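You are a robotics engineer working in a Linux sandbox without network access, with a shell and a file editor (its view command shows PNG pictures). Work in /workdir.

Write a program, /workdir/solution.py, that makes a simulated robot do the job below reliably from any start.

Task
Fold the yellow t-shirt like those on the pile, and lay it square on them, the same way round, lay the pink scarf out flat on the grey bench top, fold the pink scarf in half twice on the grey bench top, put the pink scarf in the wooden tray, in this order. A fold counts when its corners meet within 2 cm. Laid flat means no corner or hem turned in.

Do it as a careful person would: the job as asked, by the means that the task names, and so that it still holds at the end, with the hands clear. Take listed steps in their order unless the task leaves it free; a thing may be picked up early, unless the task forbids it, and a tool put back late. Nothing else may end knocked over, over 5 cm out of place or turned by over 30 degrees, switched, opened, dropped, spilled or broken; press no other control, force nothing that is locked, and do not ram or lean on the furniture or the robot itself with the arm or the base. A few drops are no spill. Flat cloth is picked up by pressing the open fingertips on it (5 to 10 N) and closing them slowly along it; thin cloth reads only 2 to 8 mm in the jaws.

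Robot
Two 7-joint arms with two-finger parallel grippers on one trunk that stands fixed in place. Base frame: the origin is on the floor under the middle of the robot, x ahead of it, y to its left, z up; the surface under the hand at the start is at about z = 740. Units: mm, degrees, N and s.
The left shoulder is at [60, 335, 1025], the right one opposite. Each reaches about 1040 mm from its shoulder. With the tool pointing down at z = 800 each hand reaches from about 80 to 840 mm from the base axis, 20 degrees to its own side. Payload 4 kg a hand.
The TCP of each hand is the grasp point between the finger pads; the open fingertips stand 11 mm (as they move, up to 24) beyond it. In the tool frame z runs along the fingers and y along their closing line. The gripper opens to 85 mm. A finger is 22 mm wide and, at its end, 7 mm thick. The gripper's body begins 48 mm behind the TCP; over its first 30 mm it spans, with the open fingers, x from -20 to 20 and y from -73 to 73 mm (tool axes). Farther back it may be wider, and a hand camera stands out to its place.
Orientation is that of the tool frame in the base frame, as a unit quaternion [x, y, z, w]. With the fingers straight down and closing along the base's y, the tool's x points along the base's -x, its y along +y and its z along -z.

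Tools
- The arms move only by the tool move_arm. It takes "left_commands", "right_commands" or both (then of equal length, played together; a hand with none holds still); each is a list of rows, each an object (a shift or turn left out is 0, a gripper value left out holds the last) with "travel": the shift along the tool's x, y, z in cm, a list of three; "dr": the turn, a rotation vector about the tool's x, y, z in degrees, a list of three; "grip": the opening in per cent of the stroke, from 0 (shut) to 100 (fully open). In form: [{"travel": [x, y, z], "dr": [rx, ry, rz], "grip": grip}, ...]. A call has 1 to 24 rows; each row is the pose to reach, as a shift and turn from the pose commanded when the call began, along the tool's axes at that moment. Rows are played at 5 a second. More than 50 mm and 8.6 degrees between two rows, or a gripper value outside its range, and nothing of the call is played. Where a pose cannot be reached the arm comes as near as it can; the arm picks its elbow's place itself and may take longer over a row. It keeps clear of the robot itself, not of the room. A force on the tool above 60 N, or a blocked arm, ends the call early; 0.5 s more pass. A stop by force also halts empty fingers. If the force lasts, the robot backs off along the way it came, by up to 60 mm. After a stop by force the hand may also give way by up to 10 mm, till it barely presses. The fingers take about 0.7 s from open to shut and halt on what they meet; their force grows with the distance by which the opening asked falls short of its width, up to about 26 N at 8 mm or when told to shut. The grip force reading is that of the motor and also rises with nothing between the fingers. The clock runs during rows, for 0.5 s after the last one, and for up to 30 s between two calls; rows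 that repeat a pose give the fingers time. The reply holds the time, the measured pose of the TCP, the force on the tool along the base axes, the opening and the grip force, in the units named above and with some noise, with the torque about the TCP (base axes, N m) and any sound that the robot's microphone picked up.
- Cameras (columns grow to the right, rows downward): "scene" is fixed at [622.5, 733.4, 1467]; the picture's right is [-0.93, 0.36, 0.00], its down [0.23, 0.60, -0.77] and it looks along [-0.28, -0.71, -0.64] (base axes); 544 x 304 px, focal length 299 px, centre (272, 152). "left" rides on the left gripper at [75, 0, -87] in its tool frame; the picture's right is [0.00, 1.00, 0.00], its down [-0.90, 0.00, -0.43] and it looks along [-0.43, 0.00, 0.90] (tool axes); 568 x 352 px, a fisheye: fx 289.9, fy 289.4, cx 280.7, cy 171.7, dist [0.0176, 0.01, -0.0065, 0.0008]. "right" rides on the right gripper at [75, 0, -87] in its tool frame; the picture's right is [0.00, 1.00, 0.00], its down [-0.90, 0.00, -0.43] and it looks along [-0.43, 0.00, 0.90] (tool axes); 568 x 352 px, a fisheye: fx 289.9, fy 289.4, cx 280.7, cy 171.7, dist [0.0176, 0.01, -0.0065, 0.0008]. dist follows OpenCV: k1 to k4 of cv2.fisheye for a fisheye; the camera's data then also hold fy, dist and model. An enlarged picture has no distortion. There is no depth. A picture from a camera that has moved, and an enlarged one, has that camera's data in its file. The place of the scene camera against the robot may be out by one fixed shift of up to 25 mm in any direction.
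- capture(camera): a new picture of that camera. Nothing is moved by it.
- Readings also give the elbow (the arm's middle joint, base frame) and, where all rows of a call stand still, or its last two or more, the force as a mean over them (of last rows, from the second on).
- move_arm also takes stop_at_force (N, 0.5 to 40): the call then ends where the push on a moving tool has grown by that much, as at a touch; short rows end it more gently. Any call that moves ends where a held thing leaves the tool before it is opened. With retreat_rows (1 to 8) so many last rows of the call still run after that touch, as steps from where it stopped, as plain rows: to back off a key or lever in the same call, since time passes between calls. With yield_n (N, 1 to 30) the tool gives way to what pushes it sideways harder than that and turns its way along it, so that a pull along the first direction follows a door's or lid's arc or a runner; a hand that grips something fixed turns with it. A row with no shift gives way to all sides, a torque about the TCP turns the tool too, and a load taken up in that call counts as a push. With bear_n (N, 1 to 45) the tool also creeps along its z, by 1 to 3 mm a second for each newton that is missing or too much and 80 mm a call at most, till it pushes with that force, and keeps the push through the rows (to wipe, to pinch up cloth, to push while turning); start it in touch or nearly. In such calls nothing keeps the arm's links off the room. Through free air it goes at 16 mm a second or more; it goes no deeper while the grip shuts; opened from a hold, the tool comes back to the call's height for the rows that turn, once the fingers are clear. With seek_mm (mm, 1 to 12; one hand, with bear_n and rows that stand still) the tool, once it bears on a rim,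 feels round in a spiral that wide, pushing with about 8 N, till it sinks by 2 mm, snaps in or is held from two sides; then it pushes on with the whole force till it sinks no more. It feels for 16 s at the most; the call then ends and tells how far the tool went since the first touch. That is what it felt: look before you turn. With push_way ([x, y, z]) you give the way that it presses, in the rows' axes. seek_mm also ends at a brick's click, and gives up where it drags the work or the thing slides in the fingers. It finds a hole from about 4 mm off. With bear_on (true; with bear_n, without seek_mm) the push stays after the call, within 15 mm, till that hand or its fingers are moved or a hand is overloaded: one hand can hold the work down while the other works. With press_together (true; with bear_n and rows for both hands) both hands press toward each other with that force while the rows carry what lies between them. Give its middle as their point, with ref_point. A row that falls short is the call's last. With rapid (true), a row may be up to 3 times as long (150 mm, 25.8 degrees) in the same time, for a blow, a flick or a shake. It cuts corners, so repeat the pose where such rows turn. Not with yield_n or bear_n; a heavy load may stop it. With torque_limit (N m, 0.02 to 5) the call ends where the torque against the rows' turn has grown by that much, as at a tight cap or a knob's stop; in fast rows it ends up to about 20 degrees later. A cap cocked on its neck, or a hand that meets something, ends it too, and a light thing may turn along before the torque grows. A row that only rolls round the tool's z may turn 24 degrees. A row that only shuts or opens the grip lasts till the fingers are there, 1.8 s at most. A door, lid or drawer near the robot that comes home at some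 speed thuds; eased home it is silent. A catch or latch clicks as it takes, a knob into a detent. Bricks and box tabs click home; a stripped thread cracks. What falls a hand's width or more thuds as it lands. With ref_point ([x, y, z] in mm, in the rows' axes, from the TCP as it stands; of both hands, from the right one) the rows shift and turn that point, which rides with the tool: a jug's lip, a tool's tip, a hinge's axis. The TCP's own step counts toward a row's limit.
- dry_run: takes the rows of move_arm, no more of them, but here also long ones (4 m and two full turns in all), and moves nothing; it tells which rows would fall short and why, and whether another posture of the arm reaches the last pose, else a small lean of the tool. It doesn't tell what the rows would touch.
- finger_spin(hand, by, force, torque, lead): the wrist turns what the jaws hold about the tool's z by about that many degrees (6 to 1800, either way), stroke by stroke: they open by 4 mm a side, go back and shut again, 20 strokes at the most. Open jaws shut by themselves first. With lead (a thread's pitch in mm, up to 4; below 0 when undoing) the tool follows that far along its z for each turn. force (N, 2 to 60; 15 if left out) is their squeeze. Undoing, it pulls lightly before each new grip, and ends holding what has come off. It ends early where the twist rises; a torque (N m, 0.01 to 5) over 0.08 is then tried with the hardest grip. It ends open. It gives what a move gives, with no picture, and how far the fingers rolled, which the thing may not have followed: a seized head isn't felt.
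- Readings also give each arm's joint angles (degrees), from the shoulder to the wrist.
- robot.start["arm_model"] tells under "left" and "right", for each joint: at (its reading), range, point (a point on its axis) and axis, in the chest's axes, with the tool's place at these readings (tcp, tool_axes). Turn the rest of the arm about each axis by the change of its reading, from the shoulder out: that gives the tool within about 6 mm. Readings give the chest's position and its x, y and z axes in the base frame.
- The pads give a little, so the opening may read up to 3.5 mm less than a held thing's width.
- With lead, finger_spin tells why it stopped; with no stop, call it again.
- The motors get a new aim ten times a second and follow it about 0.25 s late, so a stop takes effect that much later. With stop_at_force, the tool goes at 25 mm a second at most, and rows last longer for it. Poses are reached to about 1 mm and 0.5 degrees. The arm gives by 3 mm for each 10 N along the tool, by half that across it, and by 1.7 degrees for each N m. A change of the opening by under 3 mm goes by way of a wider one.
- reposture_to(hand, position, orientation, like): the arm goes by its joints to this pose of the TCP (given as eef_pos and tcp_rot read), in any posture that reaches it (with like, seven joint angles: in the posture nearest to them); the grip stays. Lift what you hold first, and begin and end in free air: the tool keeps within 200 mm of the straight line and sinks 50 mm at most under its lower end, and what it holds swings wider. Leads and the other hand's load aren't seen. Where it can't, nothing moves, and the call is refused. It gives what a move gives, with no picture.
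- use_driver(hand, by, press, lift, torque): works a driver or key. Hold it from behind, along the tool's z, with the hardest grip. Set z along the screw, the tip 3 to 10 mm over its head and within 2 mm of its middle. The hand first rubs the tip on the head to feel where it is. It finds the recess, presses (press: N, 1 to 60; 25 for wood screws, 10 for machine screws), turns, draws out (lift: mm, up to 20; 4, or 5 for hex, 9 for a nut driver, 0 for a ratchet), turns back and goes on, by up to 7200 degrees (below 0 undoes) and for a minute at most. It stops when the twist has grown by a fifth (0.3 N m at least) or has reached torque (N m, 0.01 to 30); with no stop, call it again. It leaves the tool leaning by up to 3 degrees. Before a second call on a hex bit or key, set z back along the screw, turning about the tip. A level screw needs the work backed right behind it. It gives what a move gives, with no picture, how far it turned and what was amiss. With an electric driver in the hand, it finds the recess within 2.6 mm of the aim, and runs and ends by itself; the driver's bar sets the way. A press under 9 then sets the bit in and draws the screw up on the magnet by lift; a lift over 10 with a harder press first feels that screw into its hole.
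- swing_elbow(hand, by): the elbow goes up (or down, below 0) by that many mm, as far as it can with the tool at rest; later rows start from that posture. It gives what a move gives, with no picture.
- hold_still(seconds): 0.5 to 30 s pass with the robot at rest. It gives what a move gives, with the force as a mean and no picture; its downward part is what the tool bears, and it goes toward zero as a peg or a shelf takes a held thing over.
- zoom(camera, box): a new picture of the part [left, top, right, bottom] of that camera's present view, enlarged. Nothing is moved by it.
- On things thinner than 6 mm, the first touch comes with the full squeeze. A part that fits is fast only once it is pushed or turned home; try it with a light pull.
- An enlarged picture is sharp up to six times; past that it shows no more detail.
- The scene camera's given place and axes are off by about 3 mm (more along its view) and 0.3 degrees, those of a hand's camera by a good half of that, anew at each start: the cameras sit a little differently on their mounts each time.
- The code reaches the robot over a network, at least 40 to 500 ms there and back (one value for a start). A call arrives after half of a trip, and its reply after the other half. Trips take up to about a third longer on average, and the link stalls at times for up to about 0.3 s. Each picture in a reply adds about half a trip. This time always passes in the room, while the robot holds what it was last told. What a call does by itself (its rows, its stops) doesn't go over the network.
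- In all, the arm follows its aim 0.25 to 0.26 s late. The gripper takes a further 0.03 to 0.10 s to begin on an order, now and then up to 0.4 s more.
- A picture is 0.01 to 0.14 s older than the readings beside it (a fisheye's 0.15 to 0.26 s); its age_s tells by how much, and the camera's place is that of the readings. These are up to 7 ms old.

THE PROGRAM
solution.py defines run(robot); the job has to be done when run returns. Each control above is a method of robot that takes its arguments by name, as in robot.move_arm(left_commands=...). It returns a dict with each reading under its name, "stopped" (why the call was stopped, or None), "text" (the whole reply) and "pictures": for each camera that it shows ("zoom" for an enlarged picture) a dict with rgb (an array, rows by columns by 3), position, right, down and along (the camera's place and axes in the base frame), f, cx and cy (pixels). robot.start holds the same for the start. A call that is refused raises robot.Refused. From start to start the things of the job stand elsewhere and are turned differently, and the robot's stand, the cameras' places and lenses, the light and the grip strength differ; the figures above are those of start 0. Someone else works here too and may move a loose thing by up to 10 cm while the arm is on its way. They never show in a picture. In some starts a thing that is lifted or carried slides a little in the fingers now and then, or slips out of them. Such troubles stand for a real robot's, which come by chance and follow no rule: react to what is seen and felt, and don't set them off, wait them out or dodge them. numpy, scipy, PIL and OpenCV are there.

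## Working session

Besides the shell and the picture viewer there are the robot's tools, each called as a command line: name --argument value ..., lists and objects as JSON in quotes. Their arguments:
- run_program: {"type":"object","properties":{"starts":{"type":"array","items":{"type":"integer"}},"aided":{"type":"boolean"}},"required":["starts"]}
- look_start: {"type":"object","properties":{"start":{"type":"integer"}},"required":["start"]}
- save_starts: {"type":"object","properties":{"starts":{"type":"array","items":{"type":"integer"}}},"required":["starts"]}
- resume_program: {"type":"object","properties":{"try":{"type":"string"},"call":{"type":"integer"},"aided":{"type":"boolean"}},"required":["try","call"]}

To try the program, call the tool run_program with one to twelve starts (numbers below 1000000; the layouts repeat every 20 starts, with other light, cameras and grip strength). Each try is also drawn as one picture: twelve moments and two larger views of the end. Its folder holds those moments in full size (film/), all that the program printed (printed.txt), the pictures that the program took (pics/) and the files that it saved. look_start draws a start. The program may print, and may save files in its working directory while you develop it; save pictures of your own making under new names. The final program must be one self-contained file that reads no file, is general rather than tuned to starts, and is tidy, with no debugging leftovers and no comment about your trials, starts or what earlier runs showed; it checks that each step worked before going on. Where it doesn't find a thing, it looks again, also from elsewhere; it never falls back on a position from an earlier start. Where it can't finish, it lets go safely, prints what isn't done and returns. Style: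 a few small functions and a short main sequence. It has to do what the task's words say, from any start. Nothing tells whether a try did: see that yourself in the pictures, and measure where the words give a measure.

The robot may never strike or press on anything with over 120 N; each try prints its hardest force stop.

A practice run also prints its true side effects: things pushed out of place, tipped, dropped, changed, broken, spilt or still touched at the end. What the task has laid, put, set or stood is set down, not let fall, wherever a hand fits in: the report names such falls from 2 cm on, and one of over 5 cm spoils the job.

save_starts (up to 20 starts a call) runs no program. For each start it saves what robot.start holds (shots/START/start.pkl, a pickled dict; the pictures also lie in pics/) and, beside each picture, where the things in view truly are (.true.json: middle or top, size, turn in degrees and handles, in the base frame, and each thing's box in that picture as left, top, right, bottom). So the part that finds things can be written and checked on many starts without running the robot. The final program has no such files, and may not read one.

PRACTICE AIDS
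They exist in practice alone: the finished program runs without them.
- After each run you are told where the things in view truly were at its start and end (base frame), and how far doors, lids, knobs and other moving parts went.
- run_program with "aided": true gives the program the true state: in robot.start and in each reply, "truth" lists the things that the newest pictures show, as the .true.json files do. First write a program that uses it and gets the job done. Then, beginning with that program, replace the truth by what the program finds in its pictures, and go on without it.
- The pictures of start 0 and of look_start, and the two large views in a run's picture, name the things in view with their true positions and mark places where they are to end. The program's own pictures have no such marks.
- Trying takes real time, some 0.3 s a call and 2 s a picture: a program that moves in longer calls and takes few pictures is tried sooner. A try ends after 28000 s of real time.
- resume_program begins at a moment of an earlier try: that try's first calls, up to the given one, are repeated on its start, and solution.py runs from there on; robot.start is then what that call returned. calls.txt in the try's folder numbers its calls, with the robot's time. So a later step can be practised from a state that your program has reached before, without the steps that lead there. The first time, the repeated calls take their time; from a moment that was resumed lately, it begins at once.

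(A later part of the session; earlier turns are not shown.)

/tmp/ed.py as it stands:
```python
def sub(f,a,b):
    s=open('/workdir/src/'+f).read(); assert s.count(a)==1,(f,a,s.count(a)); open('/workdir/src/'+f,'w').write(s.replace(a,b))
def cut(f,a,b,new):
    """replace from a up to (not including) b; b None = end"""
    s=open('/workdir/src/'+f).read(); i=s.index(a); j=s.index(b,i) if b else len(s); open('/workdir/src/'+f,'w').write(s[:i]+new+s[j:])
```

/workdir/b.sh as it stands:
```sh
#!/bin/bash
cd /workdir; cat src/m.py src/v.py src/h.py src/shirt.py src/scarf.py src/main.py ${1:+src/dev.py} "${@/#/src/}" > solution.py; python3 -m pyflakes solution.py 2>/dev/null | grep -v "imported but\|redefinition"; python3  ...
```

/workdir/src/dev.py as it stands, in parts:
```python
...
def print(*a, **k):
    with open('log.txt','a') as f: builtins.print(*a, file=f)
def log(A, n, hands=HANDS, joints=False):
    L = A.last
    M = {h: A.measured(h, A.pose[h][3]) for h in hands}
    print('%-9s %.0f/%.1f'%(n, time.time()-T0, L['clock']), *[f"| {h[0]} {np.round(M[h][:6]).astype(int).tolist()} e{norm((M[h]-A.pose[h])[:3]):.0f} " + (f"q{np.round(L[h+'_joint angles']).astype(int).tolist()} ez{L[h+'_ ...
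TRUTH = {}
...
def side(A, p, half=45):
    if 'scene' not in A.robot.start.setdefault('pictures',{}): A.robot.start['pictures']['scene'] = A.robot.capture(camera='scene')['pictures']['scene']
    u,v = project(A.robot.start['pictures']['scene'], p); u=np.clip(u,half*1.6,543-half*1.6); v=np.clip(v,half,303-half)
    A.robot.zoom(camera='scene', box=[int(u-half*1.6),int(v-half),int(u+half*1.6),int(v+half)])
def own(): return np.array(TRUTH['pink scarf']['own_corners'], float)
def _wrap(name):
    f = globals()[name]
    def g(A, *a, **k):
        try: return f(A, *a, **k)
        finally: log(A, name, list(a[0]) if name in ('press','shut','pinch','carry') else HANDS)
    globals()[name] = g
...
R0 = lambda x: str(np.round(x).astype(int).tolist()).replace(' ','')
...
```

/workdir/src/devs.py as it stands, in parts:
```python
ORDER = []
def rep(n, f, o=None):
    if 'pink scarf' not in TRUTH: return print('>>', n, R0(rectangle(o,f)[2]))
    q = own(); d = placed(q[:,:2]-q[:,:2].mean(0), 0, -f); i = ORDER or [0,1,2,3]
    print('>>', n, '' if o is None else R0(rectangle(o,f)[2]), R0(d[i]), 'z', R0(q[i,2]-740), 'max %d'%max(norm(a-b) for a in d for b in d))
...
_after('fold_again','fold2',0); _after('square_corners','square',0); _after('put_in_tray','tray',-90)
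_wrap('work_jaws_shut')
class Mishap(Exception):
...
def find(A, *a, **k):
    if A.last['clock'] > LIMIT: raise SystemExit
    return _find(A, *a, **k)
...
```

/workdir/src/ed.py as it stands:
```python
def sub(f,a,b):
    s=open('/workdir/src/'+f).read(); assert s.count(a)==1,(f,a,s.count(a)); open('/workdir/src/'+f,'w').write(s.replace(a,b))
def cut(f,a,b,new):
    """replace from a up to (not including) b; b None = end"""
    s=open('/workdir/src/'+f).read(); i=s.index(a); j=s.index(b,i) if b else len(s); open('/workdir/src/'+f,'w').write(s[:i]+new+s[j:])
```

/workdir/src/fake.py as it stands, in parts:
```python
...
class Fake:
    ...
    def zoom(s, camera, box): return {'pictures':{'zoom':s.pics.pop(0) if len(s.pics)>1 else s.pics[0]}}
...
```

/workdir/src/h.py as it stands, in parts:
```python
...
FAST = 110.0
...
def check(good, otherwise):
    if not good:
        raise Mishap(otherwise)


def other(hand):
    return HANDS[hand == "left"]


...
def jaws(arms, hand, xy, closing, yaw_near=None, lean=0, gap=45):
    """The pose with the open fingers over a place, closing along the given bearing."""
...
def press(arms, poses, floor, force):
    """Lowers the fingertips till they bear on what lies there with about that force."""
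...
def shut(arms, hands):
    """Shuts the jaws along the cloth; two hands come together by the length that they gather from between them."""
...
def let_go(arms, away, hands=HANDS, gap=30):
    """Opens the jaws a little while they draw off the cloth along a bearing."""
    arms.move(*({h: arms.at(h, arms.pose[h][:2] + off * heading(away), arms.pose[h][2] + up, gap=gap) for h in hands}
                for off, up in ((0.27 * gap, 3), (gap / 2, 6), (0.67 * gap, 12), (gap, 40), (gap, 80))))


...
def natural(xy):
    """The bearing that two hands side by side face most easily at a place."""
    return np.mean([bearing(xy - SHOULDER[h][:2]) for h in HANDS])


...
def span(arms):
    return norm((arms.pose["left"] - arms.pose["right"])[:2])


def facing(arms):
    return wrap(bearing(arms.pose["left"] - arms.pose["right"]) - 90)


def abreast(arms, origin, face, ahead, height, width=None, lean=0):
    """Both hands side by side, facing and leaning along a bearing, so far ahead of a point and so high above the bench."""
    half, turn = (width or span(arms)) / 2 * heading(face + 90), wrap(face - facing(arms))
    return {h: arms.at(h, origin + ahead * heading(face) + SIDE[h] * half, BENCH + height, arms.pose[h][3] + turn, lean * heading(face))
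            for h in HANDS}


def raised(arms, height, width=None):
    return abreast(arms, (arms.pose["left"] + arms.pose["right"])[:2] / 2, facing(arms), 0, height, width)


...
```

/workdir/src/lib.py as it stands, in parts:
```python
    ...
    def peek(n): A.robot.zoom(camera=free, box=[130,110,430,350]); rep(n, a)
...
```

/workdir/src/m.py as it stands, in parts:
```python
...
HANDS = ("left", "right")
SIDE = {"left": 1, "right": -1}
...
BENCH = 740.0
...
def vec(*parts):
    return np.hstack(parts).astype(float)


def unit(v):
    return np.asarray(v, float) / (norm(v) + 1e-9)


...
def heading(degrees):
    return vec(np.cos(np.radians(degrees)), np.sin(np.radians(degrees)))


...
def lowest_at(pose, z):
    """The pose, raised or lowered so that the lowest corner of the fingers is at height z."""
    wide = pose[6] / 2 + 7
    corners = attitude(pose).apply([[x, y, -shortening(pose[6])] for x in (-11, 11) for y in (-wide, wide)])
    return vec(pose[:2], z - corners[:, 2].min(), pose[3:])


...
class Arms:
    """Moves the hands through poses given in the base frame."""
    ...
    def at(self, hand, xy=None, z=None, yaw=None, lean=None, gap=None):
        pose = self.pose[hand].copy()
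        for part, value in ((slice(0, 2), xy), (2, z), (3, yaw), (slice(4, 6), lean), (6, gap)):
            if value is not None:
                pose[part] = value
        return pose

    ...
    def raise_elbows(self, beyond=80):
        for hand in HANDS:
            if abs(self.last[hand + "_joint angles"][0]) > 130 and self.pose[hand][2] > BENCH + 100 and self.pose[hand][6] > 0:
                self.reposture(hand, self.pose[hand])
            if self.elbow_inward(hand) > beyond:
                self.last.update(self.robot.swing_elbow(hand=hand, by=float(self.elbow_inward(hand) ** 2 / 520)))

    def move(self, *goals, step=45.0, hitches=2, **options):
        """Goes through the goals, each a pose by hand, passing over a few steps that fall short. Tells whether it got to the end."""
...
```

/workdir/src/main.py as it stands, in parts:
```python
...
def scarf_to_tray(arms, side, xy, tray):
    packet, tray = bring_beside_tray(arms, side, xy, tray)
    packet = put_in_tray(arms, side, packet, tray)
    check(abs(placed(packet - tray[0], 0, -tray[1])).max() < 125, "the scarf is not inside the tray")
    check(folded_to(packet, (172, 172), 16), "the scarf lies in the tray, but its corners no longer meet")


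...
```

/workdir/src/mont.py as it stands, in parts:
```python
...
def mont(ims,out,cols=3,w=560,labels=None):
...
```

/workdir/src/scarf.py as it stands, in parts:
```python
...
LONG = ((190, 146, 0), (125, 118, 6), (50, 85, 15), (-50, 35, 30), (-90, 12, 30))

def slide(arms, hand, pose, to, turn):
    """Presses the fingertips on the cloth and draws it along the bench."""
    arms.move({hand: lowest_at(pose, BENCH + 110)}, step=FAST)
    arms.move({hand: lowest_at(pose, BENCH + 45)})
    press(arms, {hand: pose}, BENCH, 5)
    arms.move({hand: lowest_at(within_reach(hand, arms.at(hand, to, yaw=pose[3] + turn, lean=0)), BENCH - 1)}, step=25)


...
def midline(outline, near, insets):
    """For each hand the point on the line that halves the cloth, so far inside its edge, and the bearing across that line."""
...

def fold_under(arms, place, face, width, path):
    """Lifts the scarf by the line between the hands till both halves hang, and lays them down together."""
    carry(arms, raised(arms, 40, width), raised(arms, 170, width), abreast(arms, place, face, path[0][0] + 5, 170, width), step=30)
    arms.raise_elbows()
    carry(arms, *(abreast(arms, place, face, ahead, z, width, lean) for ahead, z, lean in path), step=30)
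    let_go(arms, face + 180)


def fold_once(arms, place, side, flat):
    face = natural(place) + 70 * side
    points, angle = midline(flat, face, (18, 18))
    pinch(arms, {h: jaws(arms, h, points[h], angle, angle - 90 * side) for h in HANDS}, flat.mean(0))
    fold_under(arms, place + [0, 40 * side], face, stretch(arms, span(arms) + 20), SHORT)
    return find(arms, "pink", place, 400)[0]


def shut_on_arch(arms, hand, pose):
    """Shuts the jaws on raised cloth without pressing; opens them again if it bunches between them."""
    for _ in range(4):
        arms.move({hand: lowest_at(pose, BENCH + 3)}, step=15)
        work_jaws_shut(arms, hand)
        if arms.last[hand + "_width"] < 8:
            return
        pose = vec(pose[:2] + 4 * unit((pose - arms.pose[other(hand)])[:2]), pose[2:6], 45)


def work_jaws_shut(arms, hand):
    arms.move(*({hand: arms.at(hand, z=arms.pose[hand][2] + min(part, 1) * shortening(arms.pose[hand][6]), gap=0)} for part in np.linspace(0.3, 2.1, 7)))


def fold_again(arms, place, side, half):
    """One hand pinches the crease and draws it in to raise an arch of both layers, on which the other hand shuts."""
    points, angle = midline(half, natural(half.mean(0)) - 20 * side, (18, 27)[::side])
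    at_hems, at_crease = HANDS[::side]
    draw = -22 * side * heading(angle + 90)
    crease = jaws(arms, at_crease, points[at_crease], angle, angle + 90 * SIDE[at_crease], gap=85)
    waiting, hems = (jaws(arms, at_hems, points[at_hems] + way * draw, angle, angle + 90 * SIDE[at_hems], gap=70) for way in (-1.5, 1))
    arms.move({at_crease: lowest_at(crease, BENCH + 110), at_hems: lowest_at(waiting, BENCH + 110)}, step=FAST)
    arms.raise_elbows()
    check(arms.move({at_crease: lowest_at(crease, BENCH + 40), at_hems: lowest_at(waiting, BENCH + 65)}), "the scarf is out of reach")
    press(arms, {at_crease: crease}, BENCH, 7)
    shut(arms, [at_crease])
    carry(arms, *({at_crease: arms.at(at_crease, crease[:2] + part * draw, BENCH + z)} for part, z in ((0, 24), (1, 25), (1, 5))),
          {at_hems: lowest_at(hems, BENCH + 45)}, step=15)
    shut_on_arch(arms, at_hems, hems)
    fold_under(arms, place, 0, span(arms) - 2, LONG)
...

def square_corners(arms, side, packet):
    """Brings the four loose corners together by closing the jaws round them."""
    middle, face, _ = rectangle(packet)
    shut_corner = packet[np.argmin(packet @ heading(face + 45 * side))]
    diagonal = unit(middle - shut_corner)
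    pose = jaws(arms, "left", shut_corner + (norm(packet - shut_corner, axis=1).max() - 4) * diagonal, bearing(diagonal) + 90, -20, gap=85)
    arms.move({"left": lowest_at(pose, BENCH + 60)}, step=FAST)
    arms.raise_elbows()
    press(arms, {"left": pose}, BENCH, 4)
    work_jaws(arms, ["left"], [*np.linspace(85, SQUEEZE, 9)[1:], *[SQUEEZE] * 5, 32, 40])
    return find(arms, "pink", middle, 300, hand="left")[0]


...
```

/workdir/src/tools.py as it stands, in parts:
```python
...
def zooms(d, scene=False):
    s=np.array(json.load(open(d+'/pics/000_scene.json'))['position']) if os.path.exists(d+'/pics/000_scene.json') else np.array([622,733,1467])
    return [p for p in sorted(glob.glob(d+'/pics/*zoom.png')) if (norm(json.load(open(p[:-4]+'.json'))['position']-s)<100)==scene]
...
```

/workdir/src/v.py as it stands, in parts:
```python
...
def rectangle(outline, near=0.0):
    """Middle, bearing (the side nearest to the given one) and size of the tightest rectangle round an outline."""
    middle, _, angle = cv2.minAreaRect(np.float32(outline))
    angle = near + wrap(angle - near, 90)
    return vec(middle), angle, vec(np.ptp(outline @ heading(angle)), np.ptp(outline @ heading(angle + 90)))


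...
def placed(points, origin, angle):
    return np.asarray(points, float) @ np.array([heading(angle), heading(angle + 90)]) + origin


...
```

```bash
cd /workdir && for s in 0 3 6 9 16 19; do grep -h -E ">> (arch|shut|hung)" runs/026_start$s/log.txt | tail -3 | cut -c1-110; done; grep -n "pic\|>>" runs/031_start101/log.txt | cut -c1-40 | tr '\n' ' '; python3 - <<'E'
exec(open('/workdir/src/tools.py').read())
ims=[];L=[]
for s in (0,3,9,16):
    d=f'runs/026_start{s}'; P=zooms(d); S=zooms(d,True); n=-1
    for line in open(d+'/log.txt'):
        if line.startswith('   pic') and 'scene' not in line: n+=1
        if line.startswith(('>> arch','>> shut')): ims.append(cv2.resize(cv2.imread(P[n]),(500,360))); L.append(f'{s} '+line[3:8])
    ims.append(cv2.resize(cv2.imread(S[1]),(500,360))); L.append('hung')
mont(ims,'v/m.png',3,500,L)
E
```

```text
>> arch  [[-148,-5],[-159,-6],[153,8],[154,3]] z [2 1 1 4] max 313
>> shut  [[-114,4],[-136,2],[124,0],[125,-6]] z [1 1 1 4] max 261
>> hung  [[-8,5],[0,-5],[2,0],[6,0]] z [57 34 36 40] max 15
>> arch  [[-141,1],[-143,-2],[141,1],[143,0]] z [1 1 1 3] max 285
>> shut  [[-114,3],[-129,-5],[128,-4],[115,5]] z [1 1 1 2] max 257
>> hung  [[-13,6],[-14,-6],[12,-8],[15,8]] z [57 34 35 55] max 31
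>> arch  [[-149,5],[-153,2],[152,0],[150,-6]] z [2 1 1 5] max 305
>> shut  [[-129,6],[-134,4],[132,-2],[131,-8]] z [3 1 1 5] max 265
>> hung  [[-7,3],[-1,-1],[2,1],[7,-4]] z [41 31 33 36] max 15
>> arch  [[-138,4],[-142,0],[141,2],[139,-5]] z [1 1 1 3] max 283
>> shut  [[-95,2],[-116,3],[106,1],[105,-5]] z [1 1 1 2] max 222
>> hung  [[-10,0],[0,-2],[3,2],[7,-1]] z [71 49 56 60] max 17
>> arch  [[-141,2],[-143,-2],[142,2],[142,-1]] z [ 1  1  4 13] max 285
>> shut  [[-111,5],[-130,-5],[128,-3],[113,3]] z [ 1  1  6 16] max 257
>> hung  [[-16,3],[-10,-5],[8,-4],[18,7]] z [56 36 40 63] max 33
>> arch  [[-139,2],[-143,-2],[140,-2],[142,1]] z [5 1 1 3] max 285
>> shut  [[-123,7],[-140,0],[131,-6],[133,-2]] z [4 1 1 3] max 272
>> hung  [[-10,8],[-6,-4],[6,-4],[10,0]] z [54 32 33 35] max 21
2:   pic 4 zoom left 5:   pic 6 zoom left 8:   pic 13 zoom left 17:   pic 27 zoom right 27:   pic 42 zoom right 37:   pic 53 zoom right 39:>> fold1 [171,339] [[2,166],[-1,169], 46:   pic 67 zoom left 48:>> fold2 [173,171] [[-6,-1],[1,-1],[3 49:   pic 73 zoom left 51:>> square [171,172] [[-4,-2],[1,-2],[ 52:   pic 75 zoom left 53:   pic 77 zoom left 54:   pic 83 zoom left 56:   pic 85 zoom left 61:   pic 94 zoom left 63:>> tray [174,172] [[-2,1],[0,-2],[2,1 
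```

View /workdir/v/m.png

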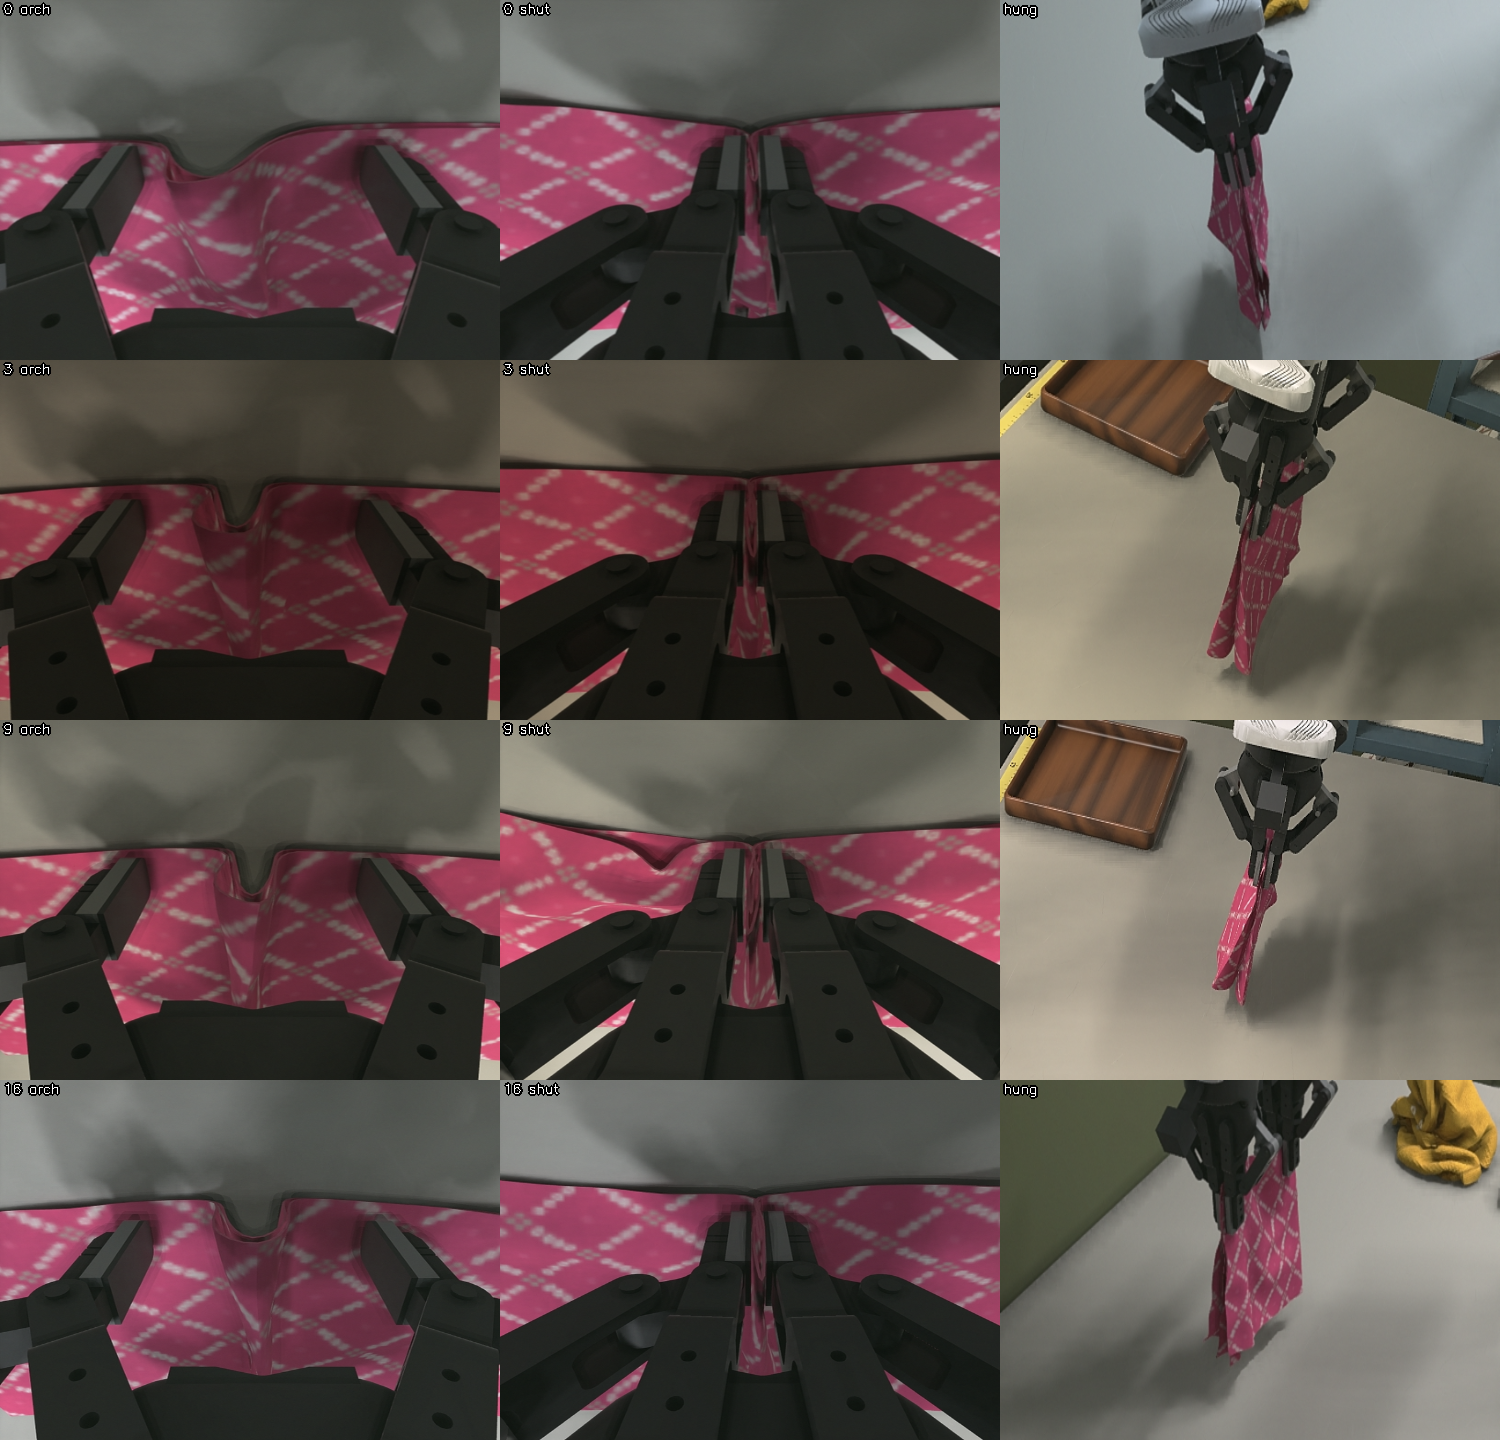

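```bash
cd /workdir && python3 - <<'E'
exec(open('src/ed.py').read())
cut('scarf.py','def shut_on_arch','def square_corners','''def shut_on_arch(arms, hand, pose):
    """Shuts the jaws on raised cloth, clear of what lies flat; opens them again if it bunches between them."""
    for retry in range(4):
        xy = pose[:2] + 3 * retry * unit((pose - arms.pose[other(hand)])[:2])
        arms.move(*({hand: vec(xy, BENCH + HEMS_Z, pose[3:6], gap)} for gap in (pose[6], pose[6], 0)), step=15)
        if arms.last[hand + "_width"] < 8:
            break


def fold_again(arms, place, side, half):
    """One hand pinches the crease and draws it away to raise an arch of both layers, on which the other hand shuts."""
    points, angle = midline(half, natural(half.mean(0)) - 20 * side, (18, INSET)[::side])
    at_hems, at_crease = HANDS[::side]
    away = -side * heading(angle + 90)
    crease = jaws(arms, at_crease, points[at_crease], angle, angle + 90 * SIDE[at_crease], gap=GAP)
    waiting, hems = (jaws(arms, at_hems, points[at_hems] + by * away, angle, angle + 90 * SIDE[at_hems], gap=70) for by in (-30, DRAW))
    arms.move({at_crease: lowest_at(crease, BENCH + 110), at_hems: lowest_at(waiting, BENCH + 110)}, step=FAST)
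    arms.raise_elbows()
    check(arms.move({at_crease: lowest_at(crease, BENCH + 40), at_hems: lowest_at(waiting, BENCH + 65)}), "the scarf is out of reach")
    press(arms, {at_crease: crease}, BENCH, 7)
    shut(arms, [at_crease])
    carry(arms, *({at_crease: arms.at(at_crease, crease[:2] + by * away, BENCH + z)} for by, z in ((0, LIFT), (DRAW, LIFT), (DRAW, STAY))),
          {at_hems: lowest_at(hems, BENCH + 55)}, step=15)
    shut_on_arch(arms, at_hems, hems)
    fold_under(arms, place, 0, span(arms) - 2, LONG, TILT * side)
    return find(arms, "pink", place, 300, hand="left")[0]


''')
cut('scarf.py','def fold_under','def fold_once','''def fold_under(arms, place, face, width, path, tilt=0):
    """Lifts the scarf by the line between the hands till both halves hang, and lays them down together."""
    def tilted(poses, z):
        return {h: pose + vec(0, 0, SIDE[h] * tilt * min(z, 120) / 240, 0, 0, 0, 0) for h, pose in poses.items()}

    carry(arms, raised(arms, 40, width), raised(arms, 170, width), tilted(abreast(arms, place, face, path[0][0] + 5, 180, width), 180), step=30)
    arms.raise_elbows()
    carry(arms, *(tilted(abreast(arms, place, face, ahead, z, width, lean), z) for ahead, z, lean in path), step=30)
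    let_go(arms, face + 180)


''')
cut('scarf.py','LONG = ','\n\n\ndef slide','''LONG = ((190, 160, 0), (110, 122, 6), (-30, 105, 15), (-72, 48, 30), (-97, 12, 30))
GAP, INSET, LIFT, DRAW, STAY, HEMS_Z, TILT = 48, 20, 32, 30, 18, 8, 10''')
sub('devs.py',"_wrap('work_jaws_shut')","""def peek(A, n, hand, f=None):
    A.robot.zoom(camera=hand, box=[130,110,430,350]); rep(n, facing(A) if f is None else f)
_soa = shut_on_arch
def shut_on_arch(A, hand, pose):
    if PEEK: peek(A, 'arch', hand)
    _soa(A, hand, pose); log(A, 'work_jaws_shut')
    if PEEK: peek(A, 'shut', hand)
_carry = carry
def carry(A, *g, **k):
    _carry(A, *g, **k)
    if PEEK and span(A) < 160 and A.pose['left'][2] > 890: side(A, A.pose['left'][:3]-[0,60,70]); rep('hung', facing(A))
PEEK = False""")
sub('devs.py',"if 'pink scarf' not in TRUTH: return print('>>', n, R0(rectangle(o,f)[2]))","if 'pink scarf' not in TRUTH: return print('>>', n, o is None or R0(rectangle(o,f)[2]))")
E
cat > src/e27.py <<'E'
PEEK = True
def _run(robot):
    A = Arms(robot); o = find(A, 'pink', (552,-160), 400)[0]
    q = own(); m, a, _ = rectangle(o, -32); d = placed(q[:,:2]-m,0,-a)[:,0]
    near, far = np.flatnonzero(d<0), np.flatnonzero(d>0)
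    ORDER[:] = [*sorted(near, key=lambda i:i not in TOPS), *sorted(far, key=lambda i:i in TOPS)]; rep('half', a, o)
    o = fold_again(A, vec(575,-120), 1, o)
    if MORE:
        o = square_corners(A, 1, o); scarf_to_tray(A, 1, o.mean(0), vec(363,240))
MORE = False
E
grep "truth pink" runs/031_start101/log.txt | sed -n 5,6p | cut -c1-120
```

```text
   truth pink {own_corners: [[443, 19, 741], [726, -162, 741], [724, -164, 744], [447, 20, 741]], lies_open: 0.52, top_z
   truth pink {own_corners: [[594, -35, 743], [596, -31, 745], [596, -35, 746], [587, -35, 741]], lies_open: 0.26, top_z
```

```bash
cd /workdir; ls src; cat b.sh
```

```text
base.py
cam.py
close.py
dev.py
devs.py
e1.py
e10.py
e11.py
e12.py
e13.py
e14.py
e15.py
e16.py
e17.py
e18.py
e19.py
e2.py
e20.py
e21.py
e22.py
e23.py
e24.py
e25.py
e26.py
e27.py
e3.py
e4.py
e5.py
e6.py
e7.py
e8.py
e9.py
ed.py
fake.py
h.py
kin.py
lib.py
m.py
main.py
mont.py
pics.py
scarf.py
shirt.py
sides.py
stack.py
stage.py
tools.py
v.py
view.py
w2.py
#!/bin/bash
cd /workdir; cat src/m.py src/v.py src/h.py src/shirt.py src/scarf.py src/main.py ${1:+src/dev.py} "${@/#/src/}" > solution.py; python3 -m pyflakes solution.py 2>/dev/null | grep -v "imported but\|redefinition"; python3 -c "import ast;ast.parse(open('solution.py').read())"
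```

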